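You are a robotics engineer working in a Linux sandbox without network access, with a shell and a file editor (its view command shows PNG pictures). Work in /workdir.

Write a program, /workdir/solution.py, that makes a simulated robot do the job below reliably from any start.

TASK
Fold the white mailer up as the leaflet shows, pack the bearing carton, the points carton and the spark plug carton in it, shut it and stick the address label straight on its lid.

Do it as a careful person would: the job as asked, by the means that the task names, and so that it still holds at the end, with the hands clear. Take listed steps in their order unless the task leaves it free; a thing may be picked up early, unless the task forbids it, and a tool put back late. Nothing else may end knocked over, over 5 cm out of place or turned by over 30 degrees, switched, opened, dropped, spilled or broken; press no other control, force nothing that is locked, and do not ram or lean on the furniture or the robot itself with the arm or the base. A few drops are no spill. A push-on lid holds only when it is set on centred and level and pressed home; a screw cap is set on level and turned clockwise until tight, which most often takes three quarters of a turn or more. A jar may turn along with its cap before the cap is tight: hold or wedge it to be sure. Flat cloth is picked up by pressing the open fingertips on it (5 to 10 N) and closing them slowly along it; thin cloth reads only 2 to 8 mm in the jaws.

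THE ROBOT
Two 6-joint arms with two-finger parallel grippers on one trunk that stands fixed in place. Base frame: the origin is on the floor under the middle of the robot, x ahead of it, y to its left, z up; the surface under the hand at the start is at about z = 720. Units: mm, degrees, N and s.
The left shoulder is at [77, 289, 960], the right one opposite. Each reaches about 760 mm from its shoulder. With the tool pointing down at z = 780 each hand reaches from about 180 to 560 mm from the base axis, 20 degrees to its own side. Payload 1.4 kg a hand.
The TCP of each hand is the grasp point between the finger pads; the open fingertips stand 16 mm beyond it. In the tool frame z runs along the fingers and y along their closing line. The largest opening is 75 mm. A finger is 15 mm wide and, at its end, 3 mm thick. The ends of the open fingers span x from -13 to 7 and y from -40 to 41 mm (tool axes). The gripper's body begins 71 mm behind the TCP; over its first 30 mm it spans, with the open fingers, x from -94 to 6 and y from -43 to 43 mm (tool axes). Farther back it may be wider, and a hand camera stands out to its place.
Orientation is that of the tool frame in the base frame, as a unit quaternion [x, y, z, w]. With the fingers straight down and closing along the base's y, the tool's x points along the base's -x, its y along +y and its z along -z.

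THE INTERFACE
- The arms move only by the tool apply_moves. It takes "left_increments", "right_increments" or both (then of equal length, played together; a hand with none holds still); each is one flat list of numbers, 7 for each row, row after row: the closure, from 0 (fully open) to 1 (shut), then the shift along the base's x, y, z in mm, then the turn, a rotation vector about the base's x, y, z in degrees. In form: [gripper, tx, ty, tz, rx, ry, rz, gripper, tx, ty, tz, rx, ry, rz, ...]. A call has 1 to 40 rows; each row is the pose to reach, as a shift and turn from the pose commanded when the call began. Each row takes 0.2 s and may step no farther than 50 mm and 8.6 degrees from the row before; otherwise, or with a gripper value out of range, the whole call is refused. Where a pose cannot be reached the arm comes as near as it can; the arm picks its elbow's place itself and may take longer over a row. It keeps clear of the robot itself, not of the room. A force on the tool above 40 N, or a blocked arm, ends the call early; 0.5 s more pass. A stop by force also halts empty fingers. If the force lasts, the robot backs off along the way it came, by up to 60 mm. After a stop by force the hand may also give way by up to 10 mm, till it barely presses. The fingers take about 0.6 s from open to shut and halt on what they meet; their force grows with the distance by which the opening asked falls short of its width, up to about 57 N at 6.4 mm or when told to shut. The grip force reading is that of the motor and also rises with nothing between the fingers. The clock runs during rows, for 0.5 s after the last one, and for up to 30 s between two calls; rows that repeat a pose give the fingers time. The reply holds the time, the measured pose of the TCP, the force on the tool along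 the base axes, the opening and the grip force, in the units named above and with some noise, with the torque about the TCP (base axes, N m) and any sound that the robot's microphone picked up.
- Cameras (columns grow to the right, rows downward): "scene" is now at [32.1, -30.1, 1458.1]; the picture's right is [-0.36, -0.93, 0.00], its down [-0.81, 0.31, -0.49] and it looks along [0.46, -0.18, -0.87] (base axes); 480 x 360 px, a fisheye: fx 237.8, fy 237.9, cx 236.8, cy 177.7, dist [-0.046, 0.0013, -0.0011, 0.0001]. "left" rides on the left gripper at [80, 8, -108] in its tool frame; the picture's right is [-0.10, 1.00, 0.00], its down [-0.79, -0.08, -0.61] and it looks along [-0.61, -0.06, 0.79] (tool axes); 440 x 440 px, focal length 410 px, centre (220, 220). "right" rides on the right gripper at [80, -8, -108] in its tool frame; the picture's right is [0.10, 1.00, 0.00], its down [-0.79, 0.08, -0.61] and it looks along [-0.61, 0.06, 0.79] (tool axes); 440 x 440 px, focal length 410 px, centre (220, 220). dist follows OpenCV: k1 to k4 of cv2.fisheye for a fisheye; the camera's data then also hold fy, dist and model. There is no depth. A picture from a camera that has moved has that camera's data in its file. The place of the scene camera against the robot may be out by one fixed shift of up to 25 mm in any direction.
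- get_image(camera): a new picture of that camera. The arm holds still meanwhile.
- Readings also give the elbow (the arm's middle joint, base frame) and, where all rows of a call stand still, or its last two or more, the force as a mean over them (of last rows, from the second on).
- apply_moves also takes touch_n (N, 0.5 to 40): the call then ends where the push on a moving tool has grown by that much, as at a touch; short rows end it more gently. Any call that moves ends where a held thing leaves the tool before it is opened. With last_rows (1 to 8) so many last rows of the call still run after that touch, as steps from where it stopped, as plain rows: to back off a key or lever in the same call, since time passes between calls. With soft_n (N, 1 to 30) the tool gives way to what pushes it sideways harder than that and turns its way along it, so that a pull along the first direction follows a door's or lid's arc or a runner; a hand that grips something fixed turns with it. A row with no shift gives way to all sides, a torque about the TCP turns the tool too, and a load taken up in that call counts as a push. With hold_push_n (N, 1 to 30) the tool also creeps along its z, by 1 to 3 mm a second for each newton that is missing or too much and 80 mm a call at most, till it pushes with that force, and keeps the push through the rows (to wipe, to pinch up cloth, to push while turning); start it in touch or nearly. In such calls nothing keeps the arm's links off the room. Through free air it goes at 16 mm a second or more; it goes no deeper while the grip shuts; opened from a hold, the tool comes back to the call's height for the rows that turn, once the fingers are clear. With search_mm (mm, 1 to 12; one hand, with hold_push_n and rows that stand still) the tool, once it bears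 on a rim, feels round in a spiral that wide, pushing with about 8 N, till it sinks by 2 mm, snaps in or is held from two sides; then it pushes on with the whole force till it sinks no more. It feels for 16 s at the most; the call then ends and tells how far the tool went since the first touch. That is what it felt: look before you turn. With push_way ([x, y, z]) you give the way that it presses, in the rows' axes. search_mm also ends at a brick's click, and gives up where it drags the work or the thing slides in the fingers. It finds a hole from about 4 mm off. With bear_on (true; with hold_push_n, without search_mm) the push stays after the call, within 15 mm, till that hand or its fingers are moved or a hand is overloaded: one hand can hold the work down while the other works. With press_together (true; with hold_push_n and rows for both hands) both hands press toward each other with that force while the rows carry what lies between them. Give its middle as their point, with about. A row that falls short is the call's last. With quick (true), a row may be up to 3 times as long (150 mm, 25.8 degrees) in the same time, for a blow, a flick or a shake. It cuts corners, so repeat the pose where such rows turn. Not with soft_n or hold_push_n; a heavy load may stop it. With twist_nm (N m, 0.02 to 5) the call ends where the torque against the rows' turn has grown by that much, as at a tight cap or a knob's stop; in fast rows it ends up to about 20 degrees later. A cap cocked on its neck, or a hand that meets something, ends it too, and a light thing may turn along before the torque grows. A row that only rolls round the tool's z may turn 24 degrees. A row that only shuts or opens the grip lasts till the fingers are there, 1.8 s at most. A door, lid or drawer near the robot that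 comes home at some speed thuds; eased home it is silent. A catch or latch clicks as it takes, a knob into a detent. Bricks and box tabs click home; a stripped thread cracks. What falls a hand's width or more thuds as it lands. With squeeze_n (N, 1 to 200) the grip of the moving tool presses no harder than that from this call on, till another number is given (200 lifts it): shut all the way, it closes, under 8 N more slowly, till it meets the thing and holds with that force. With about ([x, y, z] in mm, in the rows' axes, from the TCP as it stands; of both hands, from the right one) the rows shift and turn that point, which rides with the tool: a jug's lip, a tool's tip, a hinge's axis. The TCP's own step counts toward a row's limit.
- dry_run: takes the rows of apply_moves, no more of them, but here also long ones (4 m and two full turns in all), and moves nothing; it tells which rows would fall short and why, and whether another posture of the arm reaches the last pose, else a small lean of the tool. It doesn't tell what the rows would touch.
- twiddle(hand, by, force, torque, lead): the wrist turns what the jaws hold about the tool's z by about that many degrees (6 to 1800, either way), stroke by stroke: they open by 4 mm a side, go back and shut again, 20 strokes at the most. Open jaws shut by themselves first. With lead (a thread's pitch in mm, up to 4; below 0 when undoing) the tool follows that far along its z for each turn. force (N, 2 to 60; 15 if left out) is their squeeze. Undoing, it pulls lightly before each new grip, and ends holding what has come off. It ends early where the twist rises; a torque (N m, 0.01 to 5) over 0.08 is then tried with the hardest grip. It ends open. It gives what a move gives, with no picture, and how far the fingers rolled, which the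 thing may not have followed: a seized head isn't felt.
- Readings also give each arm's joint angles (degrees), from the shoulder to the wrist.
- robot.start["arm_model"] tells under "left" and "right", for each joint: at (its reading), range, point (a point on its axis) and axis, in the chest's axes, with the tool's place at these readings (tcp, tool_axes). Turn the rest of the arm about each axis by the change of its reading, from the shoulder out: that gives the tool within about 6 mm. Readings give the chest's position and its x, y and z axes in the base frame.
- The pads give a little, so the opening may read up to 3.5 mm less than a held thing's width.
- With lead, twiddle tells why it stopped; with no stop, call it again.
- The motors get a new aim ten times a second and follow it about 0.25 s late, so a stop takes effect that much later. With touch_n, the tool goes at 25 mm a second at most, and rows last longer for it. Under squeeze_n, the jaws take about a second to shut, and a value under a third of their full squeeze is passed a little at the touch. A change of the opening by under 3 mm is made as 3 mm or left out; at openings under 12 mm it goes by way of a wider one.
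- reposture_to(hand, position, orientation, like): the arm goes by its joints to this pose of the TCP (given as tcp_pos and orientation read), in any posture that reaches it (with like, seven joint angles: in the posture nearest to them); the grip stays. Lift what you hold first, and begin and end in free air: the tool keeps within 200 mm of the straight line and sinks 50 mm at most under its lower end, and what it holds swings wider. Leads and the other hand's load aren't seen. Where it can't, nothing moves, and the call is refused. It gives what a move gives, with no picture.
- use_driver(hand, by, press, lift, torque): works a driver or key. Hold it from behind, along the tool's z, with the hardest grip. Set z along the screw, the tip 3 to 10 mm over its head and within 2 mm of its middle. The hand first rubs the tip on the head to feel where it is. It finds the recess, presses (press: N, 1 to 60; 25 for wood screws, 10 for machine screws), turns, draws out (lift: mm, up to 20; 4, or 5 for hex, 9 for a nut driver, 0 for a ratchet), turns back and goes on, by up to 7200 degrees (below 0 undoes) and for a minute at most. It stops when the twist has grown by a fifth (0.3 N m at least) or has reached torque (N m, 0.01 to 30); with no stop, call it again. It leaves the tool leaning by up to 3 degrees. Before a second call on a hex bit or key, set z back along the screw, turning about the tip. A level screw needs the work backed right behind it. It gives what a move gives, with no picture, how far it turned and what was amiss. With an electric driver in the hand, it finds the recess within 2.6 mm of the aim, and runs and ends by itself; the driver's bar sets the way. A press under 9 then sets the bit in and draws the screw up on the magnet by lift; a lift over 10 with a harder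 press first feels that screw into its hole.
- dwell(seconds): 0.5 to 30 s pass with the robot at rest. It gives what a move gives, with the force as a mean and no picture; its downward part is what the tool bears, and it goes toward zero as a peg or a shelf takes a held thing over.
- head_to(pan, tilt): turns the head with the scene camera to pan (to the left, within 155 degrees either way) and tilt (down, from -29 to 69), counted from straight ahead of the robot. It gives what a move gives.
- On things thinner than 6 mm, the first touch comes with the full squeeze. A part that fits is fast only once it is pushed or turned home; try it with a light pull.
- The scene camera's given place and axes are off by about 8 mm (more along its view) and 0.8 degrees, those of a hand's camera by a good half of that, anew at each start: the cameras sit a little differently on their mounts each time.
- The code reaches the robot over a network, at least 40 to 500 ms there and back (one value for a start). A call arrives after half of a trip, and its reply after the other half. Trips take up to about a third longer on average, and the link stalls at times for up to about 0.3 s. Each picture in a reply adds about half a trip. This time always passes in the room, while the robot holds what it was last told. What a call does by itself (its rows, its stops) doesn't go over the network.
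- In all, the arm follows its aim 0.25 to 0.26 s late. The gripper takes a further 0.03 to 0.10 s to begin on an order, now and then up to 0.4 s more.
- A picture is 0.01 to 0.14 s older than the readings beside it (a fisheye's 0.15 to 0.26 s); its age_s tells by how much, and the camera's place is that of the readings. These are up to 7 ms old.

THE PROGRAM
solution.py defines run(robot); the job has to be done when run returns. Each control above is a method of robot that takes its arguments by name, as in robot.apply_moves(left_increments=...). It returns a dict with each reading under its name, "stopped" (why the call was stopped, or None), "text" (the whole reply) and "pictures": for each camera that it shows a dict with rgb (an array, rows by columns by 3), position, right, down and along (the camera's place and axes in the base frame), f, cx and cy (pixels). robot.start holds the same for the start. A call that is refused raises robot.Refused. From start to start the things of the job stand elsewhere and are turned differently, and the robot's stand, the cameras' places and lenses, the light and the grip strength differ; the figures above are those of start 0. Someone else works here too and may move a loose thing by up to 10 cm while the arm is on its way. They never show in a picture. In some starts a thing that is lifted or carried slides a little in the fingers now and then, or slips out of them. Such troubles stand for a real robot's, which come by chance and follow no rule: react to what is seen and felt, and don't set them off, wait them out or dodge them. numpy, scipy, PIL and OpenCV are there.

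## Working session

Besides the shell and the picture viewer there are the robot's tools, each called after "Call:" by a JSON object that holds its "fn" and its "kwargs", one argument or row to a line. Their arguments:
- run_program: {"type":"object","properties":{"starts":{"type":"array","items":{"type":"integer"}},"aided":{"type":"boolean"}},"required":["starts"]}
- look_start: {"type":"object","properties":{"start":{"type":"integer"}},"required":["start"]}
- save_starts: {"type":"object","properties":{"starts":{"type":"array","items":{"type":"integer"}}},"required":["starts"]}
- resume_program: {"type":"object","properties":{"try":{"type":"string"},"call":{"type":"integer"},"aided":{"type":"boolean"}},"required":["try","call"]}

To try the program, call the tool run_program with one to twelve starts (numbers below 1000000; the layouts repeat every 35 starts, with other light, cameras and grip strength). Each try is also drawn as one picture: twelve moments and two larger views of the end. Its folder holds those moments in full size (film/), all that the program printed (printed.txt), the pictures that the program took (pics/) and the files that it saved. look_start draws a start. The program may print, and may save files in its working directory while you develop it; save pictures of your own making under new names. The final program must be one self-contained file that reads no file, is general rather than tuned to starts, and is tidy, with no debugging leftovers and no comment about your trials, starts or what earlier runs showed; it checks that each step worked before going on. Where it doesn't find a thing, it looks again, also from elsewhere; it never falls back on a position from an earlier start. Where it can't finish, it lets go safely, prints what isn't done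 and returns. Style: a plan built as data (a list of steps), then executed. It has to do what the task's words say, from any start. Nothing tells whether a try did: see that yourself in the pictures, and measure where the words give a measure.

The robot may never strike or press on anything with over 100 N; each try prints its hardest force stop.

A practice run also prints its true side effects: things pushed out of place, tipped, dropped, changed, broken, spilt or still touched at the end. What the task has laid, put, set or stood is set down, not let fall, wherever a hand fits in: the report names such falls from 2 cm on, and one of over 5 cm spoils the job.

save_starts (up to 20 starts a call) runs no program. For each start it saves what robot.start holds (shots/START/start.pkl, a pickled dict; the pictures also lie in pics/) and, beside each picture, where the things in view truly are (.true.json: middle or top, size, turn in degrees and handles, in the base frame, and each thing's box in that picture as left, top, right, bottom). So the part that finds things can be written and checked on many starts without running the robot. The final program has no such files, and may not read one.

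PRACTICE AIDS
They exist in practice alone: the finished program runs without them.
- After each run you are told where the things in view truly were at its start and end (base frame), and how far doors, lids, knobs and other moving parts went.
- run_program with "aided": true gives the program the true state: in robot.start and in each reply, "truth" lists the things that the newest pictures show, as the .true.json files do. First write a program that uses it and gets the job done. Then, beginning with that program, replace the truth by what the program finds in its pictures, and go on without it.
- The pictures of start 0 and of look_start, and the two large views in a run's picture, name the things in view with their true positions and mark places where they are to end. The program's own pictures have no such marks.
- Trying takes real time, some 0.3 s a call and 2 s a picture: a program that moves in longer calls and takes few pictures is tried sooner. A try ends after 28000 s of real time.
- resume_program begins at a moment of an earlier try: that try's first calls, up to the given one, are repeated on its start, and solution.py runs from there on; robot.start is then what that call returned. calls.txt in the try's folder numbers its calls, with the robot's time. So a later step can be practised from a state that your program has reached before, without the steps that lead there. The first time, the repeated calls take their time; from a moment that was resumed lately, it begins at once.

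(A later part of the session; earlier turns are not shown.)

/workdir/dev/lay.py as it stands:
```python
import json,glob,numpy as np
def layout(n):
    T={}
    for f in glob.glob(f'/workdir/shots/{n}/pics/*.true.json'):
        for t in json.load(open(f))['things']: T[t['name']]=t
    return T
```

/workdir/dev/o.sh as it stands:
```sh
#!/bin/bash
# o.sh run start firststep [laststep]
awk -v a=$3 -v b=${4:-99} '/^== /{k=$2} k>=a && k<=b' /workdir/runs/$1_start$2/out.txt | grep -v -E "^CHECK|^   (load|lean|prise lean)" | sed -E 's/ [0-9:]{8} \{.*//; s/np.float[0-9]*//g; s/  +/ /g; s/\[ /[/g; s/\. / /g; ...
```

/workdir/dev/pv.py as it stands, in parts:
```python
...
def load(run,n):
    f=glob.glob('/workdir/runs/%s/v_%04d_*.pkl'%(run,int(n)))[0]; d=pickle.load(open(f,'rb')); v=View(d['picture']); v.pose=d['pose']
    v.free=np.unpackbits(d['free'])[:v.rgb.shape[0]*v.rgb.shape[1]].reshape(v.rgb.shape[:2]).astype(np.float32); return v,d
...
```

```bash
cd /workdir; cat dev/devlib.py | head -220; cat dev/mock.py; cat dev/build.sh; cat dev/queue.txt
```

```text
import pickle, os, sys, copyreg, time
REAL={}
import builtins
def print(*a,**k):
    if 'file' in k or globals().get('MOCK'): return builtins.print(*a,**k)
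    with open('out.txt','a') as f: builtins.print(*a,file=f,**k)
    if str(a[0]).startswith(('Trouble','GAVE','Not done','The mailer is')): builtins.print(*[str(x)[:200] for x in a])
np.set_printoptions(precision=1,suppress=True,linewidth=200)
class Spy:
    """dev wrapper: counts calls, keeps the newest truth"""
    def __init__(s,robot,n=0): s.r=robot; s.n=n; s.start=robot.start; s.Refused=robot.Refused; s.truth={t['name']:t for t in robot.start.get('truth',[])}; s.last=robot.start
    def __getattr__(s,k):
        def f(**a):
            t0=time.time(); r=getattr(s.r,k)(**a); s.n+=1; s.last=r; REAL[k]=REAL.get(k,0)+time.time()-t0
            s.truth={t['name']:t for t in r.get('truth',[])}
            for key in r:
                if 'sound' in key or 'hear' in key or 'short' in key or 'reach' in key: print('   [%d] %s: %s'%(s.n,key,r[key]))
            for line in r.get('text','').splitlines():
                if re.search('click|thud|heard|crack',line): print('   [%d] TEXT'%s.n,line[:200])
            if r.get('stopped'): print('   [%d] STOP'%s.n,r['stopped'])
            return r
        return f
def _arm(name,d):
    a=Arm.__new__(Arm); a.__dict__.update(d); return a
class P(pickle.Pickler):
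    def persistent_id(s,o):
        if isinstance(o,Spy): return 'spy'
        if isinstance(o,(type,type(_arm))) and globals().get(o.__name__) is o: return 'cls:'+o.__name__
    def reducer_override(s,o):
        if globals().get(type(o).__name__) is type(o) and not isinstance(o,(type,Spy)): return copyreg._reconstructor,(type(o),object,None),o.__dict__
        return NotImplemented
def save(job,name):
    spy=job.rig.robot; job.assume=None
    with open(f'ck_{name}.pkl','wb') as f: P(f).dump((job,spy.n))
    print('CHECKPOINT',name,'call',spy.n)
def restore(robot,run,name):
    spy=Spy(robot)
    class U(pickle.Unpickler):
        def persistent_load(s,pid): return spy if pid=='spy' else globals()[pid[4:]]
    job,spy.n=U(open(f'/workdir/runs/{run}/ck_{name}.pkl','rb')).load()
    for a in job.arms: a.push=np.r_[a.push,np.zeros(6-len(a.push))]; a.extra=getattr(a,'extra',np.zeros(3)); a.adrift=getattr(a,'adrift',False)
    JOBS[:]=[job]; job.rig.jolts=[]
    return job
JOBS=[]
AB={'left':'L','right':'R','front':'f','back':'b','outer':'out','inner':'in','wall':'W','ear':'E','lid':'lid','wing':'wing','top':'top','tuck':'tuck','flap':''}
def angles(job):
    T=job.rig.robot.truth; s=' '.join(''.join(AB[w] for w in n.split()[2:])+'=%d'%round(t['now']) for n,t in sorted(T.items()) if 'now' in t)
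    m=T.get('white mailer')
    return s+(' | %s yaw %.0f tilt %s'%([int(v) for v in m['centre']],m['yaw'],m['tilt']) if m else '')
def where(job,arm):
    B=np.eye(4) if job.frame is None else job.frame
    return "%s %s F%s w%.0f"%(arm.name[0],apply(inv(B),arm.tip[:3,3]),rotate(inv(B),arm.force),arm.opening)
def show(job,label,*cams):
    job.rig.wait()
    for c in cams:
        r=job.rig.call('get_image',camera=c); cv2.imwrite('s_%03d_%s_%s.png'%(job.rig.robot.n,label.replace(' ','_'),c),r['pictures'][c]['rgb'][...,::-1])
    print(f'[{job.rig.robot.n}]',label,*[where(job,a) for a in job.arms if a.tip[2,3]<915 or abs(a.tip[1,3])<400],'|',angles(job))
def brief(job,label,arm,cam,*keys,wait=0):
    if wait: job.rig.wait()
    for c in cam.split():
        r=job.rig.call('get_image',camera=c); cv2.imwrite('s_%03d_%s_%s.png'%(job.rig.robot.n,label.replace(' ','_'),c),r['pictures'][c]['rgb'][...,::-1])
    print(f'[{job.rig.robot.n}]',label,where(job,arm),'g%.0f'%arm.grip_force,*[w for w in angles(job).split() if w.split('=')[0] in keys],angles(job).partition('|')[2].replace(', ',',').replace('yaw ','').replace(' tilt 0','') if keys else '')
_wait=Rig.wait
def _logged(s,seconds=0.5):
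    _wait(s,seconds)
    if isinstance(s.robot,Spy):
        with open('log.txt','a') as f:
            for a in s.arms: print(a.side,*a.aim,*a.q,*a.force,*s.robot.last[a.name+'_wrist_torque'],file=f)
Rig.wait=_logged
import re
def dry(job,arm,tips):
    origin=chain(arm.side,arm.aim)[0]; flat=[]
    for T in tips:
        T=T@inv(TIP); flat+=[1-arm.width/OPEN,*(T[:3,3]-origin[:3,3]),*rotvec(T@inv(origin))]
    return job.rig.robot.dry_run(**{arm.name+'_increments':[float(v) for v in flat]})
def finger(T,toward,width):
    return T@shift(0,-np.sign(T[:3,1]@toward)*(width/2+2),0)
def seen_tip(job,arm):
    v=job.look(arm); f,info,share=match_blank(v,job.frame,6)
    return inv(f)@arm.tip_at(arm.q),share
def now(job,name): return job.rig.robot.truth.get('white mailer '+name,{}).get('now',np.nan)
def quick_carry(job,arm,src,dst,width,z=6):
    rig=job.rig; best=None
    for k in (0,90,180,270):
        for lean in (0,15,30,40):
            G=rz(k)@tool((0,0,z+5*sin(lean)),(sin(lean),0,-cos(lean)),(-1,0,0)); room=min(arm.solve(P@shift(z=h)@G)[1] for P in (src,dst) for h in (0,80))-lean/3
            if best is None or room>best[0]: best=room,G
    G=best[1]; rig.swing({arm:src@shift(z=90)@G}); rig.move({arm:[Way(src@shift(z=30)@G,width=75)]}); rig.settle(arm); rig.move({arm:[src@G]},60)
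    rig.send({arm:[(arm.aim,0)]},squeeze_n=8); rig.move({arm:[src@shift(z=60)@G,dst@shift(z=60)@G,dst@shift(z=10)@G]}); rig.move({arm:[dst@G]},30); rig.send({arm:[(arm.aim,75)]},squeeze_n=200); rig.move({arm:[dst@shift(z=90)@G]})
def true_frame(job):
    t=job.rig.robot.truth.get('white mailer')
    if t and not globals().get('MOCK'): job.frame=on_table(t['centre'][0],t['centre'][1],t['yaw'])
    return job.frame
def ori(az,el,roll): return rz(az)@ry(90+el)@rz(180+roll)
_rmove=Rig.move
def _lmove(s,paths,speed=120.0,**o):
    _rmove(s,paths,speed,**o)
    if isinstance(s.robot,Spy) and not globals().get('MOCK'):
        with open('moves.txt','a') as f:
            B=JOBS[0].frame if JOBS and JOBS[0].frame is not None else np.eye(4)
            print(s.robot.n,*['%s want%s miss%s push%s w%.0f g%.0f dq%s'%(a.name[0],apply(inv(B),a.wanted[:3,3]).round(),rotate(inv(B),(a.tip-a.wanted)[:3,3]).round(),rotate(inv(B),a.push[:3]),a.opening,a.grip_force,(a.aim-a.q).round()) for a in paths],file=f)
Rig.move=_lmove
NOTE=[]; LEANS=[]; LOADS=[]
def log_view(job,view,name):
    if globals().get('MOCK'): return
    spy=job.rig.robot; p=spy.last['pictures'][name]
    pickle.dump(dict(picture=p,pose=view.pose,free=np.packbits(view.free>0),truth=spy.truth,frame=job.frame,angles=job.angles),open('v_%04d_%s.pkl'%(spy.n,name),'wb'))
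def short(n): return ''.join(AB[w] for w in n.split())
def true_angles(job):
    out={}
    for n,t in job.rig.robot.truth.items():
        if 'now' in t: out[' '.join(w for w in n.split()[2:] if w not in('wall','flap') and not(w=='lid' and 'lid ' in n))]=t['now']
    return out
def log_locate(job,frame,angles,share,unsure):
    t=job.rig.robot.truth.get('white mailer'); A=true_angles(job)
    print('[%d] at'%job.rig.robot.n,frame[:2,3].round(),'%.1f'%yaw_of(frame),'share %.2f'%share,'err %s'%np.r_[frame[:2,3]-t['centre'][:2],wrap(yaw_of(frame)-t['yaw'])] if t else '',
          *['%s=%.0f%s'%(short(n),a,'/%.0f'%A[n] if n in A else '') for n,a in angles.items() if n in unsure or abs(a-A.get(n,a))>6])
def log_map(job,view):
    im=np.dstack([view.plan(view.rgb[...,k]) for k in (2,1,0)]).astype(np.uint8); im[job.clutter,2]=255; im[job.table&~grown(job.table,-1)]=(255,0,255)
    for c in job.cartons: cv2.polylines(im,[cell(laid(c.frame,rectangle(*c.size[:2]))).round().astype(np.int32)],True,(0,255,0))
    cv2.imwrite('map_%d.png'%job.rig.robot.n,im.transpose(1,0,2)[::-1,::-1])
    for n,f in [(c.name,c.frame) for c in job.cartons]+[('address label',job.label)]:
        t=job.rig.robot.truth.get(n); print('   ',n,f[:2,3].round(),round(yaw_of(f)),t and np.r_[f[:2,3]-t['centre'][:2],(yaw_of(f)-t['yaw']+45)%90-45])
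STRICT=False
def play(robot,first=0,last=99,source=None):
    """dev driver: steps first..last, a checkpoint after each"""
    job=restore(robot,*source) if source else Job(Spy(robot)); JOBS[:]=[job]; job.assume={}
    cs=job.cartons; job.cartons=job.all=getattr(job,'all',list(cs)); plan=make_plan(job); job.cartons=cs
    for k,step in list(enumerate(plan))[first:last+1]:
        print('==',k,step.title,time.strftime('%H:%M:%S'),{a:round(b) for a,b in REAL.items()},'cpu %.0f'%time.process_time()); REAL.clear(); LEANS.clear(); LOADS.clear(); job.assume=dict(job.angles)
        ok=carry_out(job,step)
        if LEANS: print('   lean',max(LEANS,key=lambda l:l[1]))
        if LOADS: print('   load',max(LOADS,key=lambda l:l[1]))
        if not ok: print('GAVE UP',step.title); show(job,'failed','scene','left','right'); return job
        save(job,'s%d'%k)
    if last>=len(plan)-1: job.park(); show(job,'end','scene'); print('The mailer is done')
    return job

def auto(robot):
    """the checkpoint whose time matches this resumed start"""
    import glob
    t=robot.start['t']; best=None
    if t<0.5: return None,0
    for f in sorted(glob.glob('/workdir/runs/*/out.txt')):
        d=os.path.dirname(f)
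        if not os.path.exists(d+'/calls.txt') or not glob.glob(d+'/ck_*'): continue
        T={int(l.split()[0]):float(l.split()[1]) for l in open(d+'/calls.txt') if l[0].isdigit()}
        for name,n in re.findall(r'CHECKPOINT (\S+) call (\d+)',open(f).read()):
            if int(n) in T and (best is None or abs(T[int(n)]-t)<=best[0]): best=abs(T[int(n)]-t),os.path.basename(d),name
    print('RESUMED',best)
    return best[1:],int(re.search(r'\d+',best[2]).group())+1
def popped(default=None):
    import fcntl
    with open('/workdir/dev/queue.txt','r+') as f:
        fcntl.flock(f,fcntl.LOCK_EX); L=f.read().splitlines(); f.seek(0); f.truncate(); f.write('\n'.join(L[1:]))
    print('PARAMS',L[:1]); return eval(L[0]) if L else default
X={}
def go(robot,last=99,count=None):
    source,first=auto(robot)
    return play(robot,first,last if count is None else first+count-1,source)
"""offline run of the plan with an ideal robot and ideal sight: mock.py layouts [first last] ; V=1 for clearances"""
import sys,os,time,numpy as np
sys.path.insert(0,'/workdir/dev'); os.makedirs('/tmp/mock',exist_ok=True); os.chdir('/tmp/mock')
from lay import layout
G={'__name__':'sol'}; exec(compile(open(os.environ.get('SOL','/workdir/solution.py')).read(),'solution.py','exec'),G); globals().update({k:v for k,v in G.items() if not k.startswith('__') and k!='print'})
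G['MOCK']=True; V=int(os.environ.get('V',0))
def call(s,control,**a):
    for arm in s.arms: arm.q=arm.goal.copy(); arm.opening=arm.width or (60 if any(f.name=="prise" for f in __import__("traceback").extract_stack()) else 0)
    s.heard+='click'; return {'stopped':None}
Rig.call=call; Rig.wait=lambda s,seconds=0:None; Rig.settle=lambda s,*a,**k:None
G['brief']=G['show']=G['save']=G['check_held']=G['log_view']=lambda *a,**k:None
Job.look=lambda s,arm=None:type('V',(),dict(foreign=None,light=0))(); Job.locate=lambda s,*a,**k:None; Job.calibrate=lambda s,n:None; Job.map_table=lambda s:None; Job.sight_blank=lambda s:(s.frame,0)
Job.fit=lambda s,v,f,u:(f,{'lid':90},1); Job.find=lambda s,finder,what:s.label if what=='label' else finder.__self__.frame
Carton.find=lambda s,v,w:s.frame; Carton.note=0; G['fit_place']=lambda v,i,f,frame,rise=0:(frame,1); G['seek']=lambda v,p,f,*a:f; G['label_is_on']=lambda *a:True; Carton.coloured=lambda *a:(1,0)
def links(side,q):
    P=chain(side,q)[1]
    return np.vstack([np.linspace(P[2],P[3],16),np.linspace(P[3],P[4],5)])
def cloud(side,q,w,fingers):
    p,n=hand_cloud(side,w); keep=np.ones(len(p),bool) if fingers else ~np.isin(n,('f1','f2'))
    return apply(chain(side,q)[0],p[keep]),n[keep]
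def hgap(qa,wa,qb,wb,fingers):
    if np.linalg.norm((chain(1,qa)[0]-chain(-1,qb)[0])[:3,3])>480: return 999,''
    a,na=cloud(1,qa,wa,fingers); b,nb=cloud(-1,qb,wb,fingers); la,lb=links(1,qa),links(-1,qb); ta,tb=cKDTree(a),cKDTree(b)
    d,i=ta.query(b,distance_upper_bound=120); j=d.argmin(); out=[(d[j],na[min(i[j],len(a)-1)]+'/'+nb[j])]
    d,i=ta.query(lb); out.append((d.min()-35,na[i[d.argmin()]]+'/link')); d,i=tb.query(la); out.append((d.min()-35,'link/'+nb[i[d.argmin()]]))
    out.append((cKDTree(la).query(lb)[0].min()-70,'link/link'))
    return min(out)
_send=Rig.send; _move=G['_rmove']
BL=[]
def move(s,paths,speed=120.0,**o):
    BL.clear()
    before={arm:(arm.goal,arm.aim,arm.width) for arm in s.arms}; sent={}; n0=len(LEANS); trace={arm:[] for arm in s.arms}; give=Arm.give
    def g(arm,q,f):
        if sys._getframe(1).f_code.co_name=='move': trace[arm].append(q); BL.append((round(40+6*max(1.3*np.linalg.norm(f[:3])-1.5,0)-12-gap(chain(arm.side,q)[0],chain(arm.side,q+give(arm,q,1.3*f))[0])[0]),arm.name[0],round(np.linalg.norm(f[:3]),1)))
        return give(arm,q,f)
    Arm.give=g; Rig.send=lambda s,aims,**o:sent.update(aims)
    try: _move(s,paths,speed,**o)
    finally: Arm.give=give; Rig.send=_send
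    n=max(map(len,sent.values())); job=JOBS[0]; notes={}; gc=gw=gm=(999,'')
    things=[(c.name[:5],cKDTree(face_points(c.faces(c.frame),5))) for c in job.cartons]+[('feeder',cKDTree(face_points(feeder_faces(job.label),6)))]
    for k in sorted(set(range(0,n,max(1,n//int(os.environ.get("N",6)))))|{n-1}) if V else ():
        st=[(trace[a][k],*sent[a][k]) if a in sent else before[a] for a in s.arms]
        true=[x[0]+a.bent(x[0],a.errors) for a,x in zip(s.arms,st)]
        gc=min(gc,hgap(st[0][1],st[0][2],st[1][1],st[1][2],False)); gw=min(gw,hgap(true[0],st[0][2],true[1],st[1][2],True))
        if len(sent)==1:
            i=int(s.left in sent); gm=min(gm,(*hgap(st[0][i],st[0][2],st[1][1-i],st[1][2],False),k,n))
        for a,x in zip(s.arms,st):
            if a not in sent: continue
            dq=np.abs(x[1]-x[0]).max()
            if dq>11: notes[a.name[0]+' LOAD']=min(notes.get(a.name[0]+' LOAD',(99,)),(-dq,''))
            p=apply(a.tip_at(x[0])@inv(TIP),hand_cloud(a.side,x[2])[0][::3])
            for nm,tree in things:
                d=tree.query(p,distance_upper_bound=9)[0].min()
                if d<8 and not any(f.name in('pick','set_down','pack','move_aside') and getattr(sys._getframe(i).f_locals.get('carton'),'name','')[:5]==nm for i,f in enumerate(__import__('traceback').extract_stack()[::-1])): notes[a.name[0]+' '+nm]=min(notes.get(a.name[0]+' '+nm,(99,)),(d,''))
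            ang=getattr(job,'assume',None)
            if ang is not None and V>1:
                for c in clearances(a.side,a.tip_at(x[0]),x[2],ang((k+1)/n) if callable(ang) else ang,job.frame,near=6):
                    key,_,v=c.partition('='); key,_,at=key.partition('@'); key=a.name[0]+' '+key
                    if 'ROOM' not in key: notes[key]=min(notes.get(key,(99,)),(float(v.split()[0]) if v else 0,at))
    for a in sent: a.aim,a.width=sent[a][-1]
    call(s,'')
    t=' '.join((['MIX %.0f %s %d/%d'%gm] if gm[0]<30 else [])+['cmd %.0f %s'%gc]*int(gc[0]<25)+['true %.0f %s'%gw]*int(gw[0]<15)+['[%s%s %.0f]'%(k,'@'+v[1] if v[1] else '',v[0]) for k,v in notes.items()])
    lean=max(LEANS[n0:],key=lambda l:l[1],default=('',0))
    if lean[1]>(5 if V else 10): t+=' lean %s %.0f'%lean
    if min(BL)[0]<8: t+=' BLOCK %d %s %s'%min(BL)
    if t: print('    %s:'%'/'.join('%s%d'%(f.name[:9],f.lineno) for f in __import__('traceback').extract_stack()[-4:] if f.filename=='solution.py' and f.name not in ('move','follow','swing','draw_back','swing_to')),t)
Rig.follow=lambda s,paths,most=6,speed=80,**o:move(s,paths,speed,**o)
Rig.move=move
_drag=drag; _shove=shove
def drag(job,T): print('    drag',T[:2,3].round(),round(yaw_of(T))); _drag(job,T)
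def shove(job,a,T): print('    shove',a.name,T[:2,3].round(),round(yaw_of(T))); _shove(job,a,T)
G['drag']=drag; G['shove']=shove
#MAIN
first,last=map(int,sys.argv[2:4]) if len(sys.argv)>3 else (0,99)
for n in eval('['+sys.argv[1]+']'):
    class R: start=pickle.load(open(f'/workdir/shots/{n}/start.pkl','rb')); Refused=KeyError
    job=Job(Spy(R())); JOBS[:]=[job]; T=layout(n); t0=time.time()
    fr=lambda name,d,turn=0:on_table(*T[name]['centre'][:2],T[name]['yaw']+turn) if name in T else on_table(*d)
    job.frame=fr('white mailer',None); job.label=shift(z=75)@fr('address label',(560,-330,0),90)
    for c,d,turn in zip(job.cartons,((585,336,10),(520,-200,0),(600,420,0)),(0,90,0)): c.frame=fr(c.name,d,turn)
    edge=min([300]+[c.frame[0,3]-38 for c in job.cartons]+[job.frame[0,3]-110])
    job.table=(GRID[...,0]>edge)&(GRID[...,0]<1000)&(np.abs(GRID[...,1]-job.frame[1,3])<600)
    ex,e0,e1={27:(850,-150,250),16:(810,-200,200),17:(840,-200,200),15:(800,-300,130),6:(715,-90,380),12:(700,-230,200),13:(690,-220,130),14:(650,-250,130),20:(705,-70,360),25:(720,-100,300),11:(735,-200,250),33:(735,-100,300),23:(745,-150,250),10:(735,-200,280),32:(735,-100,300)}.get(n,(765,-300,300)); job.tall=(GRID[...,0]>ex)&(GRID[...,0]<950)&(GRID[...,1]>e0)&(GRID[...,1]<e1)
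    job.clutter=footprint(laid(*f) for f in feeder_faces(job.label)+label_faces(job.label))|job.tall
    job.park(); print('#### layout',n,[(round(P[0,3]),round(P[1,3]),round(yaw_of(P))) for s in STATIONS for P in [s.place(job)]])
    for k,step in enumerate(make_plan(job)):
        if k>last: break
        job.assume=dict(job.angles)
        if k<first:
            job.angles.update({3:{"right inner":19},4:{"left inner":19},5:{"front":11},7:{"left wing":14},9:{"left front ear":92,"left back ear":92},11:{"right front ear":92,"right back ear":92}}.get(k,{}))
            if step.at: job.frame=step.at.place(job)
            if k==2:
                for c,p in zip(job.cartons,((500,480,20),(340,-420,-20),(370,480,20))): c.frame=on_table(*p)
            if step.action is pack: job.cartons.remove(step.arguments[0])
            job.angles.update({m:u[0] for m,u in step.bends.items()}); continue
        if V: print('  ==',k,step.title)
        LOADS.clear()
        try: step.do(job); os.environ.get('L') and print('  load',k,step.title,[max([l[1:] for l in LOADS if l[0]==n],default=0) for n in ('left','right')])
        except Failed as e: print('  FAILED',k,step.title,e,[(f.name,f.lineno) for f in __import__('traceback').extract_tb(e.__traceback__)][2:-1]); job.assume=None; job.let_go(); job.angles.update({m:u[0] for m,u in step.bends.items()})
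    print('   %.0f s'%(time.time()-t0))
#!/bin/bash
cd /workdir; cat src/*.py dev/devlib.py dev/shape.py $1 | sed -E 's/^( *)#@ /\1/' > solution.py; python3 -m py_compile solution.py
```

```bash
cd /workdir; cat src/a_geom.py src/b_box.py; W=190 dev/o.sh 103 10 19 19 | cut -c1-230; W=190 dev/o.sh 103 24 19 20 | cut -c1-230
```

```text
"""Fold a roll-end mailer, pack three cartons in it, shut it and stick the label on its lid.

Lengths are in mm, angles in degrees. A pose is a 4 x 4 matrix. The mailer's frame has its origin
on the table under the middle of the floor panel, x to the mailer's right and y toward its lid.
"""
import re
from copy import copy
from functools import partial
from itertools import islice, product

import cv2
import numpy as np
from scipy.ndimage import map_coordinates
from scipy.optimize import least_squares
from scipy.spatial import cKDTree
from scipy.spatial.transform import Rotation

TABLE = 720.0
CARD = 2.8
UP = np.array([0.0, 0.0, 1.0])


class Failed(Exception):
    """A step could not be done."""


class Moved(Failed):
    """The work no longer lies where the step found it."""


# ---------------------------------------------------------------- geometry

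def unit(v):
    v = np.asarray(v, float)
    return v / np.linalg.norm(v, axis=-1, keepdims=True)


def wrap(angle):
    return (angle + 180.0) % 360.0 - 180.0


def cos(angle):
    return np.cos(np.radians(angle))


def sin(angle):
    return np.sin(np.radians(angle))


def shift(x=0.0, y=0.0, z=0.0):
    T = np.eye(4)
    T[:3, 3] = x, y, z
    return T


def turn(axis, angle):
    T = np.eye(4)
    i, j = (axis + 1) % 3, (axis + 2) % 3
    T[i, i] = T[j, j] = cos(angle)
    T[j, i] = sin(angle)
    T[i, j] = -T[j, i]
    return T


def rx(angle):
    return turn(0, angle)


def ry(angle):
    return turn(1, angle)


def rz(angle):
    return turn(2, angle)


def nudge(v):
    """The pose given by a shift v[:3] and a rotation vector v[3:]."""
    T = shift(*v[:3])
    T[:3, :3] = cv2.Rodrigues(np.radians(np.asarray(v[3:6], float)))[0]
    return T


def rotvec(R):
    return Rotation.from_matrix(R[:3, :3]).as_rotvec(degrees=True)


def inv(T):
    I = np.eye(4)
    I[:3, :3] = T[:3, :3].T
    I[:3, 3] = -I[:3, :3] @ T[:3, 3]
    return I


def apply(T, points):
    return np.asarray(points, float) @ T[:3, :3].T + T[:3, 3]


def rotate(T, vectors):
    return np.asarray(vectors, float) @ T[:3, :3].T


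def yaw_of(T):
    return np.degrees(np.arctan2(T[1, 0], T[0, 0]))


def on_table(x, y, yaw):
    return shift(x, y, TABLE) @ rz(yaw)


def blend(A, B, s):
    """The pose at the share s of the way from A to B."""
    T = nudge(np.r_[0, 0, 0, s * rotvec(B @ inv(A))]) @ A
    T[:3, 3] = A[:3, 3] + s * (B[:3, 3] - A[:3, 3])
    return T


def gap(A, B):
    """The distance and the angle between two poses."""
    return np.linalg.norm(A[:3, 3] - B[:3, 3]), np.linalg.norm(rotvec(B @ inv(A)))


def tool(point, along, camera_side):
    """The pose of the fingertips at point, with the fingers running along the given direction."""
    z = unit(along)
    x = unit(np.asarray(camera_side, float) - z * np.dot(camera_side, z))
    T = shift(*point)
    T[:3, :3] = np.c_[x, np.cross(z, x), z]
    return T


def heading(azimuth, dip, roll):
    """The fingers point toward azimuth and dip below level; at roll 0 the camera is over them."""
    return rz(azimuth) @ ry(90 + dip) @ rz(180 + roll)


def by_finger(T, toward, width):
    """The pose at which one finger, the one farthest toward the given way, has its tip where T has its origin."""
    return T @ shift(0, -np.sign(T[:3, 1] @ toward) * (width / 2 + 2), 0)


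def between(x, table):
    """The rest of a table's row, interpolated at the value x of its first column."""
    table = np.asarray(table, float)
    return [np.interp(x, table[:, 0], column) for column in table.T[1:]]


def steps(first, last, step):
    """Even steps, none longer than step, from just after first to last."""
    return np.linspace(first, last, int(abs(last - first) / step - 1e-9) + 2)[1:]


# ---------------------------------------------------------------- the mailer

def mirrored(half):
    return list(half) + [(-x, y) for x, y in half[::-1] if x]


def flipped(outline, sx=1, sy=1):
    return [(sx * x, sy * y) for x, y in outline[::sx * sy]]


def list_panels():
    """Each panel of the flat blank: its parent, a point of its crease, the way it runs from there, its outline."""
    panels = {
        "floor": (None, None, None, mirrored([(103.3, -61.5), (103.3, 61.5)])),
        "front": ("floor", (0, -61.5), (0, -1), mirrored(
            [(0, -111.5), (4, -112.3), (7.2, -114.5), (9.3, -118), (10, -122.3), (99.8, -122.3), (99.8, -61.5)])),
        "back": ("floor", (0, 61.5), (0, 1), mirrored([(99.8, 61.5), (99.8, 122.4)])),
        "lid": ("back", (0, 122.4), (0, 1), mirrored([(92, 122.4), (92, 242.4)])),
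        "tuck": ("lid", (0, 242.4), (0, 1), mirrored(
            [(87.8, 242.4), (87.8, 277), (86.3, 283.5), (82, 290), (76, 294.8), (68, 297.3)]))}
    ear = [(99.8, 64.3), (153.7, 64.3), (157.6, 68), (157.6, 104.2), (133, 118.4), (99.8, 120.7)]
    for side, s in (("left", -1), ("right", 1)):
        for name, parent, x, outline in (
                ("front ear", "front", 99.8, flipped(ear, 1, -1)), ("back ear", "back", 99.8, ear),
                ("outer", "floor", 103.3, [(103.3, -63.3), (164.3, -63.3), (164.3, 63.3), (103.3, 63.3)]),
                ("top", side + " outer", 164.3, [(164.3, -59), (171.1, -59), (171.1, 59), (164.3, 59)]),
                ("inner", side + " top", 171.1, [(171.1, -59), (230.3, -56), (230.3, 56), (171.1, 59)]),
                ("wing", "lid", 92, [(92, 123.5), (97, 123.5), (101, 126.7), (109, 130.6), (115.3, 135.3), (121.7, 141.5),
                                     (133.6, 157), (144.2, 176), (144.2, 217.7), (92, 235.8)])):
            panels[side + " " + name] = parent, (s * x, 0), (s, 0), flipped(outline, s)
    return panels


PANELS = list_panels()


def flat_crease(name):
    """A frame on a panel's crease in the flat blank: x runs out along the panel, z to the mailer's inside."""
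    _, point, way, _ = PANELS[name]
    return shift(*point, CARD / 2) @ rz(np.degrees(np.arctan2(way[1], way[0])))


def folded(name, angles):
    """The pose that takes a panel's points from the flat blank to their place with the creases at these angles."""
    if PANELS[name][0] is None:
        return np.eye(4)
    return crease(name, angles) @ ry(-angles.get(name, 0.0)) @ inv(flat_crease(name))


def crease(name, angles):
    """Where that frame of a panel's crease is with the other creases at these angles."""
    return folded(PANELS[name][0], angles) @ flat_crease(name)


== 19 shut the lid
[1354] at [436 -2] -88.1 share 0.84 err [-12 -2.2 0.9] Lwing=153/103 lid=8/-1 LbE=110/90
[1364] before r [-22 66.4 218.5] F[0.6 -2.7 -0.7] w58 g0 bW=89 fW=90 Llidwing=103 lid=-1 tuck=53 [448,0,721] -89
[1365] t58 r [-23.2 66.2 207.8] F[-0.2 1.3 0.2] w58 g0 bW=89 fW=90 Llidwing=103 lid=0 tuck=58 [448,0,721] -89
[1366] t60 r [-24.5 57.6 205.6] F[-1.7 2.9 0.3] w58 g0 bW=90 fW=90 Llidwing=103 lid=3 tuck=62 [448,0,721] -89
[1368] t62 r [-23.9 45.3 203 ] F[-0.8 2.9 1.9] w58 g0 bW=91 fW=90 Llidwing=103 lid=7 tuck=62 [448,0,721] -89
[1369] t66 r [-22.4 35.7 197.8] F[-0.4 3.1 1.9] w58 g0 bW=91 fW=90 Llidwing=103 lid=8 tuck=71 [448,0,721] -89
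[1370] t71 r [-22.3 25.1 188.5] F[-0.4 2.7 1.9] w58 g0 bW=91 fW=90 Llidwing=103 lid=12 tuck=81 [448,0,721] -89
[1371] t77 r [-21.7 25.4 183.1] F[1.5 -1.3 1.9] w58 g0 bW=91 fW=90 Llidwing=103 lid=12 tuck=83 [448,0,721] -89
[1372] t83 r [-21.5 23.2 175.4] F[0.9 -1.6 2.7] w58 g0 bW=91 fW=90 Llidwing=103 lid=14 tuck=89 [448,0,721] -89
[1373] t89 r [-21.2 19.5 167 ] F[1 -3.3 2.8] w55 g0 bW=91 fW=90 Llidwing=103 lid=15 tuck=94 [448,0,721] -89
[1374] t95 r [-20.7 20.4 162.2] F[1.8 -3.1 3 ] w55 g0 bW=91 fW=90 Llidwing=103 lid=16 tuck=98 [448,0,721] -89
[1375] t101 r [-24.1 20.3 156.9] F[1.7 -3.8 2.9] w51 g0 bW=91 fW=90 Llidwing=103 lid=11 tuck=106 [448,0,721] -89
[1376] t107 r [-25.2 23.9 156 ] F[1.1 -4.2 3.2] w48 g1 bW=91 fW=90 Llidwing=103 lid=10 tuck=110 [448,0,721] -89
[1378] t113 r [-25.8 27.6 154.1] F[1.3 -2.7 4.2] w45 g3 bW=91 fW=90 Llidwing=103 lid=10 tuck=115 [448,0,721] -89
[1380] t113 r [-25.8 22.9 150.3] F[1 -3 3.2] w45 g2 bW=91 fW=90 Llidwing=103 lid=14 tuck=115 [448,0,721] -89
[1384] backed l [-26.5 69.9 39.4] F[0.4 3.8 -1.2] w0 g42 bW=91 fW=90 Llidwing=103 lid=20 tuck=116 [448,0,721] -89
[1384] r [-26.3 17.1 152.9] F[0.4 -1.4 6.5] w34 g17 
[1385] a20 r [-26.9 9 150.5] F[-2.2 0.6 8.1] w34 g12 bW=91 fW=90 Llidwing=103 lid=24 tuck=115 [448,0,721] -89
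[1386] a27 r [-26.1 -1.2 142.8] F[-2 0.3 7.7] w34 g11 bW=91 fW=90 Llidwing=103 lid=31 tuck=115 [448,0,721] -89
[1387] a33 r [-25.3 -10.1 134.4] F[-2.4 -0.7 7.3] w34 g11 bW=91 fW=90 Llidwing=103 lid=37 tuck=115 [448,0,721] -89
[1388] a40 r [-25 -18.9 125.5] F[-3.2 -1.8 5.7] w34 g10 bW=91 fW=90 Llidwing=103 lid=44 tuck=115 [448,0,721] -89
[1389] a46 r [-24.9 -24.9 118.1] F[-1.7 -3.1 5.2] w34 g9 bW=91 fW=90 Llidwing=103 lid=49 tuck=115 [448,0,721] -89
 [1390] STOP stopped in row 3 (right hand): the held thing left the tool; the commanded pose is now the measured one
 stop dev ('l', array([0.9, -1.6, 1.6, 5.2, -2.9, 0.2]), array([31., 6]), array([17., 66., 62., 33., 47., 23])) ('r', array([-1.5, 0.5, 0.1, -2.7, 7.2, -2 ]), array([37., 8]), array([40., 25
[1391] a53 r [-21.3 -27.2 111.5] F[-1.4 -5.6 5.2] w34 g2 bW=91 fW=90 Llidwing=103 lid=53 tuck=115 [449,0,721] -88
[1392] a59 r [-21.8 -33.2 98.6] F[-2 -5.3 4.4] w33 g3 bW=91 fW=90 Llidwing=103 lid=62 tuck=115 [449,0,721] -88
[1394] a66 r [-21.5 -37 87.1] F[-0.8 -7 4.6] w33 g4 bW=91 fW=90 Llidwing=103 lid=68 tuck=115 [450,0,721] -88
[1396] turned r [-21.9 -36.3 91.2] F[-0.4 -3 2.4] w34 g6 bW=91 fW=90 Llidwing=103 lid=69 tuck=105 [450,0,721] -88
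[1397] p69 r [-17 -50.4 87.1] F[-0.1 2.6 1.2] w62 g0 bW=91 fW=89 Llidwing=103 lid=67 tuck=103 [431,-2,721] -81
[1398] p73 r [-20.3 -48.7 84 ] F[-0.1 2.1 1 ] w62 g0 bW=91 fW=89 Llidwing=103 lid=67 tuck=103 [430,-2,721] -81
[1400] p78 r [-21.8 -49.4 78.9] F[1.7 1.2 4.2] w62 g1 bW=91 fW=89 Llidwing=103 lid=70 tuck=102 [430,-2,721] -81
[1401] p84 r [-23.1 -50.1 74.2] F[2.7 0.2 9.7] w62 g0 bW=91 fW=89 Llidwing=103 lid=74 tuck=101 [430,-2,721] -81
[1402] p90 r [-23.5 -49.9 74.5] F[9 -2.3 20.3] w61 g0 bW=91 fW=90 Llidwing=103 lid=74 tuck=102 [430,-2,721] -81
Trouble as I tried to shut the lid: the lid doesn't go down.
[1406] trouble l [-24.2 59.7 47.3] F[-0.3 0.5 -0.4] w0 r [-24.4 -50.1 74.6] F[8.5 -2.3 19.3] w61 | bW=91 fW=91 LfE=90 Llidwing=103 LoutW=90 LWtop=81 lid=74 RoutW=90 RWtop=84 tuck=102
[1420] at [419 -5] -80.9 share 0.53 f=97/90 Lwing=153/103 lid=9/72 Rtop=76/84 tuck=47/102
[1424] at [419 -5] -80.8 share 0.53 
Trouble as I tried to shut the lid: the mailer isn't seen as it should be.
[1428] trouble | 
[1442] at [419 -5] -80.8 share 0.54 f=97/90 lid=9/72 Rtop=76/84 tuck=47/102
[1446] at [419 -6] -80.9 share 0.56 
Trouble as I tried to shut the lid: the mailer has been moved.
[1450] trouble | 
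GAVE UP shut the lid
[1464] failed | 
== 19 shut the lid
[1532] at [441 -1] -88.8 share 0.89 err [-2.6 -8 -0.8] Lin=96/103 Lwing=139/103 b=67/89 lid=30/-1 tuck=40/55
[1542] before r [-23.6 68.8 221.9] F[0.2 0.1 -1.4] w58 g0 bW=89 fW=90 Llidwing=103 lid=-1 tuck=55 [444,7,721] -88
[1543] t58 r [-23.3 67.4 207.9] F[-0.2 2.6 1.5] w58 g0 bW=89 fW=90 Llidwing=103 lid=0 tuck=59 [444,7,721] -88
[1544] t60 r [-23.8 54.8 204.8] F[-1.5 3.2 1.4] w58 g0 bW=90 fW=90 Llidwing=103 lid=5 tuck=58 [444,7,721] -88
[1546] t62 r [-23.7 42.7 201 ] F[-0.6 2.3 1.8] w58 g0 bW=91 fW=90 Llidwing=103 lid=8 tuck=60 [444,7,721] -88
[1547] t66 r [-23.1 34.4 198.5] F[-1 2.4 2 ] w58 g0 bW=91 fW=90 Llidwing=103 lid=9 tuck=69 [444,7,721] -88
[1548] t71 r [-22.4 25.7 189.5] F[-0.8 3.1 3.2] w58 g0 bW=91 fW=90 Llidwing=103 lid=13 tuck=78 [444,7,721] -88
[1549] t77 r [-22.7 26 185.1] F[1.2 -1.3 1.4] w58 g0 bW=91 fW=90 Llidwing=103 lid=12 tuck=81 [444,7,721] -88
[1550] t83 r [-21.6 24.4 176.6] F[2 -2.6 1.7] w58 g0 bW=91 fW=90 Llidwing=103 lid=14 tuck=87 [444,7,721] -88
[1551] t89 r [-21.2 19.8 167.8] F[1.3 -2.6 2.3] w55 g0 bW=91 fW=90 Llidwing=103 lid=17 tuck=92 [444,7,721] -88
[1552] t95 r [-20.3 18.6 161.9] F[1.2 -4.3 3.6] w55 g0 bW=91 fW=90 Llidwing=103 lid=18 tuck=95 [444,7,721] -88
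[1553] t101 r [-22.4 16.1 156.2] F[1.2 -3.7 2.6] w51 g1 bW=91 fW=90 Llidwing=103 lid=12 tuck=103 [444,7,721] -88
[1554] t107 r [-23 22.1 150.1] F[1.9 -4.8 2.1] w48 g0 bW=91 fW=90 Llidwing=103 lid=12 tuck=114 [444,7,721] -88
[1556] t113 r [-24.1 26.4 151.5] F[1.2 -4.8 3.5] w46 g5 bW=91 fW=90 Llidwing=103 lid=11 tuck=115 [444,7,721] -88
[1558] t113 r [-24.5 25.4 151 ] F[0.3 -2.6 5.6] w46 g4 bW=91 fW=90 Llidwing=103 lid=12 tuck=115 [444,7,721] -88
 [1560] STOP stopped in row 1 (right hand): the held thing left the tool; the commanded pose is now the measured one
 stop dev ('l', array([0.6, -1.6, 0.9, 1 , 0.4, 0.5]), array([11., 1]), array([16., 72., 51., 46., 48., 21])) ('r', array([-0.3, 3.2, -0.1, -1.6, 2.4, -1 ]), array([32., 3]), array([30., 60.
[1563] backed l [-26.4 67.7 38.4] F[0.2 3.5 -1.1] w0 g41 bW=91 fW=90 Llidwing=103 lid=17 tuck=115 [443,7,721] -88
[1563] r [-26.3 20.6 156 ] F[1 -2.4 5.3] w33 g3 
[1564] a20 r [-26.6 10.2 151.7] F[-1.6 0.8 8.7] w34 g4 bW=91 fW=90 Llidwing=103 lid=22 tuck=115 [443,7,721] -88
[1565] a27 r [-25.4 0.6 146 ] F[-0.2 -0.2 8.1] w34 g4 bW=91 fW=90 Llidwing=103 lid=28 tuck=115 [443,7,721] -88
[1566] a33 r [-24.9 -9.2 137.3] F[-1.1 -2.1 8.1] w34 g5 bW=91 fW=90 Llidwing=103 lid=35 tuck=115 [443,7,721] -88
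[1567] a40 r [-24.4 -16.9 129.7] F[-1.1 -2.8 7 ] w34 g4 bW=91 fW=90 Llidwing=103 lid=41 tuck=115 [443,7,721] -88
[1568] a46 r [-24.2 -24.7 120.3] F[-0.8 -4.7 7.3] w34 g5 bW=91 fW=90 Llidwing=103 lid=48 tuck=115 [443,7,721] -88
[1569] a53 r [-24 -31.3 109 ] F[-0.8 -5.3 6.5] w34 g5 bW=91 fW=90 Llidwing=103 lid=55 tuck=115 [443,7,721] -88
[1570] a59 r [-23.4 -36 98.2] F[-1.9 -5.2 4.2] w34 g5 bW=91 fW=90 Llidwing=103 lid=61 tuck=115 [443,7,721] -88
[1572] a66 r [-23.5 -37.8 85.2] F[-0.8 -8.1 4.6] w34 g6 bW=91 fW=90 Llidwing=103 lid=68 tuck=115 [444,7,721] -88
[1574] turned r [-25.8 -35.9 91.9] F[-0 -2.3 3.3] w34 g6 bW=91 fW=90 Llidwing=103 lid=69 tuck=103 [445,8,721] -89
[1575] p69 r [-18.6 -50.4 85.2] F[-1 2.2 1 ] w62 g0 bW=91 fW=90 Llidwing=103 lid=72 tuck=102 [439,5,721] -87
[1576] p73 r [-18.2 -52.2 79.8] F[-0.8 1.5 2.9] w62 g0 bW=91 fW=90 Llidwing=103 lid=76 tuck=101 [439,5,721] -87
[1578] p78 r [-18 -54.1 72.7] F[0.6 1.4 3.5] w62 g1 bW=91 fW=90 Llidwing=103 lid=79 tuck=99 [439,5,721] -87
[1579] p84 r [-18.9 -55.3 64.4] F[2.1 -0.2 5 ] w62 g1 bW=91 fW=90 Llidwing=103 lid=84 tuck=95 [439,5,721] -87
[1580] p90 r [-20.8 -56.2 54.3] F[2.7 0.4 4.2] w62 g0 bW=91 fW=89 Llidwing=103 lid=91 tuck=89 [439,5,721] -87
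[1581] p90 r [-21 -55.6 54.2] F[2 1.3 3 ] w62 g1 bW=91 fW=89 Llidwing=103 lid=91 tuck=89 [439,5,721] -87
[1582] press r [-22.7 -54.6 54.2] F[1.5 -1.3 10.1] w62 g0 bW=91 fW=89 Llidwing=103 lid=91 tuck=89 [439,5,721] -87
[1583] press r [-23.5 -53.3 54.4] F[1.3 -1.8 13 ] w62 g1 bW=91 fW=89 Llidwing=103 lid=91 tuck=89 [439,5,721] -87
[1585] home r [-22.7 -52.3 54.4] F[1 -1.7 12.3] w62 g1 bW=91 fW=89 Llidwing=103 lid=92 tuck=88 [439,5,721] -87
[1590] at [436 -3] -87.4 share 0.94 err [-3.1 -8.3 -0.4] Lin=96/103 Lwing=139/103
[1594] lid seen at 92 l [-150.1 -4.1 120.4] F[-1 -2.4 0 ] w75 g0 LWtop=76 lid=92 RWtop=80 tuck=88 
== 20 stick the label on
 label 30 5 [-3.8 -5.8 4.2] 0.2 0.94
[1627] at label r [322.8 3.1 83.4] F[0.3 -0.2 -0.6] w26 g0 
[1632] peeled r [323.6 1.9 166.9] F[-0.5 1.7 -0.3] w0 g54 
[1634] at [436 -4] -87.5 share 0.94 Lin=96/103 Lwing=139/103
[1637] at [438 -4] -87.6 share 0.97 Lin=96/103 Lwing=139/103
[1647] above r [19.1 -15.3 118.1] F[-2.3 0.4 -1.2] w0 g54 
[1684] pressed l [19.5 21.3 67.6] F[-0.5 0.5 11.2] w0 g45 
 ink 3472 -1.0 14.409274193548388 4.4199308755760365
[1710] end | 
The mailer is done
```

```bash
cd /workdir; ls runs/103_start24 | grep -E "^s_1[67]|^v_1[67]"; ls runs/103_start33 | grep -E "^s_1[5-9]"; ls runs/103_start23 | grep -E "^s_1[5-9]"; cat dev/pv.py; cat dev/sheet.py; cat /tmp/lab.py
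```

```text
s_1627_at_label_right.png
s_1632_peeled_right.png
s_1647_above_right.png
s_1684_pressed_left.png
s_1710_end_scene.png
v_1608_right.pkl
v_1634_scene.pkl
v_1637_scene.pkl
v_1705_right.pkl
s_1517_pinched_right.png
s_1530_turned_scene.png
s_1556_before_right.png
s_1560_t62_right.png
s_1570_t113_right.png
s_1572_t113_right.png
s_1577_backed_left.png
s_1586_a66_right.png
s_1588_turned_right.png
s_1592_p78_right.png
s_1608_lid_seen_at_91_left.png
s_1641_at_label_right.png
s_1646_peeled_right.png
s_1661_above_right.png
s_1698_pressed_left.png
s_1724_end_scene.png
s_1505_astride_right.png
s_1511_flat_right.png
s_1513_flap_done_scene.png
s_1552_pinched_right.png
s_1565_turned_scene.png
s_1591_before_right.png
s_1595_t62_right.png
s_1605_t113_right.png
s_1607_t113_right.png
s_1612_backed_left.png
s_1622_a66_right.png
s_1624_turned_right.png
s_1628_p78_right.png
s_1644_lid_seen_at_91_left.png
s_1672_at_label_right.png
s_1677_peeled_right.png
s_1696_above_right.png
s_1734_pressed_left.png
s_1758_trouble_scene.png
s_1759_trouble_left.png
s_1760_trouble_right.png
s_1799_at_label_right.png
s_1805_peeled_right.png
s_1820_above_right.png
s_1855_pressed_left.png
s_1879_trouble_scene.png
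s_1880_trouble_left.png
s_1881_trouble_right.png
s_1925_at_label_right.png
s_1931_peeled_right.png
s_1946_above_right.png
s_1984_pressed_left.png
"""pv.py run call... : logged views with the true cartons drawn in"""
import sys,pickle,glob,numpy as np,cv2
src=open('/workdir/solution.py').read(); G={'__name__':'sol'}; exec(compile(src,'solution.py','exec'),G); globals().update({k:v for k,v in G.items() if not k.startswith('__') and k!='print'})
def load(run,n):
    f=glob.glob('/workdir/runs/%s/v_%04d_*.pkl'%(run,int(n)))[0]; d=pickle.load(open(f,'rb')); v=View(d['picture']); v.pose=d['pose']
    v.free=np.unpackbits(d['free'])[:v.rgb.shape[0]*v.rgb.shape[1]].reshape(v.rgb.shape[:2]).astype(np.float32); return v,d
if __name__=='__main__':
    ims=[]
    for n in sys.argv[2:]:
        v,d=load(sys.argv[1],n); im=np.ascontiguousarray(v.rgb[...,::-1]).astype(np.uint8); k=2 if im.shape[0]==360 else 1.5
        im=cv2.resize(im,None,fx=k,fy=k,interpolation=cv2.INTER_CUBIC)
        if k==2: im=im[30:690]
        for nm,t in d['truth'].items():
            if 'carton' in nm or 'label' in nm or nm=='white mailer': print(n,nm,t['centre'],t.get('yaw'),t.get('tilt'))
        ims.append(im[:660])
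    cv2.imwrite('/workdir/v/a.png',np.hstack(ims))
import cv2,glob,sys,os,numpy as np
# contact sheet of the s_*.png of the newest (or given) run: sheet.py [run] [pattern] [first] [last] [size]
run=sys.argv[1] if len(sys.argv)>1 and sys.argv[1]!='-' else os.path.basename(max(glob.glob('/workdir/runs/*'),key=os.path.getmtime))
pat=sys.argv[2] if len(sys.argv)>2 else ''
f=sorted(glob.glob(f'/workdir/runs/{run}/s_*{pat}*.png'),key=lambda x:int(os.path.basename(x).split('_')[1]))
if len(sys.argv)>4: f=f[int(sys.argv[3]):int(sys.argv[4])]
S=int(sys.argv[5]) if len(sys.argv)>5 else 330
ims=[]
for x in f:
    im=cv2.imread(x); im=im[70:270,140:340] if 'scene' in x else im[::-1,::-1]
    im=cv2.resize(im,(S,S),interpolation=cv2.INTER_CUBIC if 'scene' in x else cv2.INTER_AREA); cv2.putText(im,os.path.basename(x)[2:-4],(3,14),0,.5,(0,255,255),1); ims.append(im)
if os.path.exists('/workdir/v/a.png'): os.remove('/workdir/v/a.png')
if ims:
    n=min(len(ims),1700//S); ims+=[0*ims[0]]*(-len(ims)%n)
    cv2.imwrite('/workdir/v/a.png',np.vstack([np.hstack(ims[i:i+n]) for i in range(0,len(ims),n)]))
print(run,len(f))
import sys; sys.argv=['x','24']
src=open('/workdir/dev/mock.py').read().split('#MAIN')[0]; exec(src)
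class R: start=pickle.load(open(f'/workdir/shots/24/start.pkl','rb')); Refused=KeyError
job=Job(Spy(R())); arm=job.right; job.frame=on_table(440,0,-90)
def at(dip,slant,cam=1,roll=0): return ry(dip)@rx(roll)@rz(slant)@tool((0,0,0),(1,0,0),(0,-cam,0))
def lay(slant,cam,angle,height=0,dip=28):
    free=72; return job.frame@shift(17,41,LID)@rz(90)@shift(-free*cos(angle),0,free*sin(angle)+height)@at(dip,slant,cam)
for s in (0,15,30,45,60):
    for dip in (28,34):
        q,r=arm.exact(lay(s,-1,5,0,dip)); q2,r2=arm.exact(lay(s,-1,38,30,dip)); print(s,dip,q.round(),round(r),off_deck(-1,q).round(),q2.round(),round(r2))
for n in range(34):
    t=layout(n)['address label']; L=shift(z=75)@on_table(*t['centre'][:2],t['yaw']+90); out=[]
    for cam,dip,s in product((1,-1),(25,30,35),range(-20,61,5)):
        pose=lambda x,z,m=0:L@shift(-31+x,0,z)@at(dip+m,s,cam)
        r=arm.room(pose(0,0)@shift(z=-50),pose(0,0)@shift(z=-22),pose(0,0),*[pose(*p) for p in PEEL]); r2=arm.room(lay(s,cam,5),lay(s,cam,38,30))
        out.append((min(r,r2,6)-abs(dip-30)/4-abs(s-5)/20+cam,cam,dip,s,round(r),round(r2)))
    print(n,max(out)[1:],end='; ')
```

```bash
cd /workdir; python3 - <<'E'
import cv2,numpy as np,pickle
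rows=[]
for run,fs in (('103_start24',['s_1627_at_label_right','s_1632_peeled_right','s_1647_above_right']),('103_start23',['s_1672_at_label_right','s_1677_peeled_right','s_1696_above_right'])):
    ims=[cv2.imread(f'runs/{run}/{f}.png')[::-1,::-1] for f in fs]
    n={'103_start24':1634,'103_start23':1679}[run]
    import glob
    g=sorted(glob.glob(f'runs/{run}/v_*_scene.pkl'),key=lambda x:abs(int(x.split('_')[-2])-n))[0]
    d=pickle.load(open(g,'rb')); im=d['picture']['rgb'][...,::-1][70:290,190:410]
    ims.append(cv2.resize(np.ascontiguousarray(im).astype(np.uint8),(440,440),interpolation=cv2.INTER_CUBIC)); rows.append(np.hstack(ims))
cv2.imwrite('v/a.png',np.vstack(rows))
E
```

```text
(no output)
```

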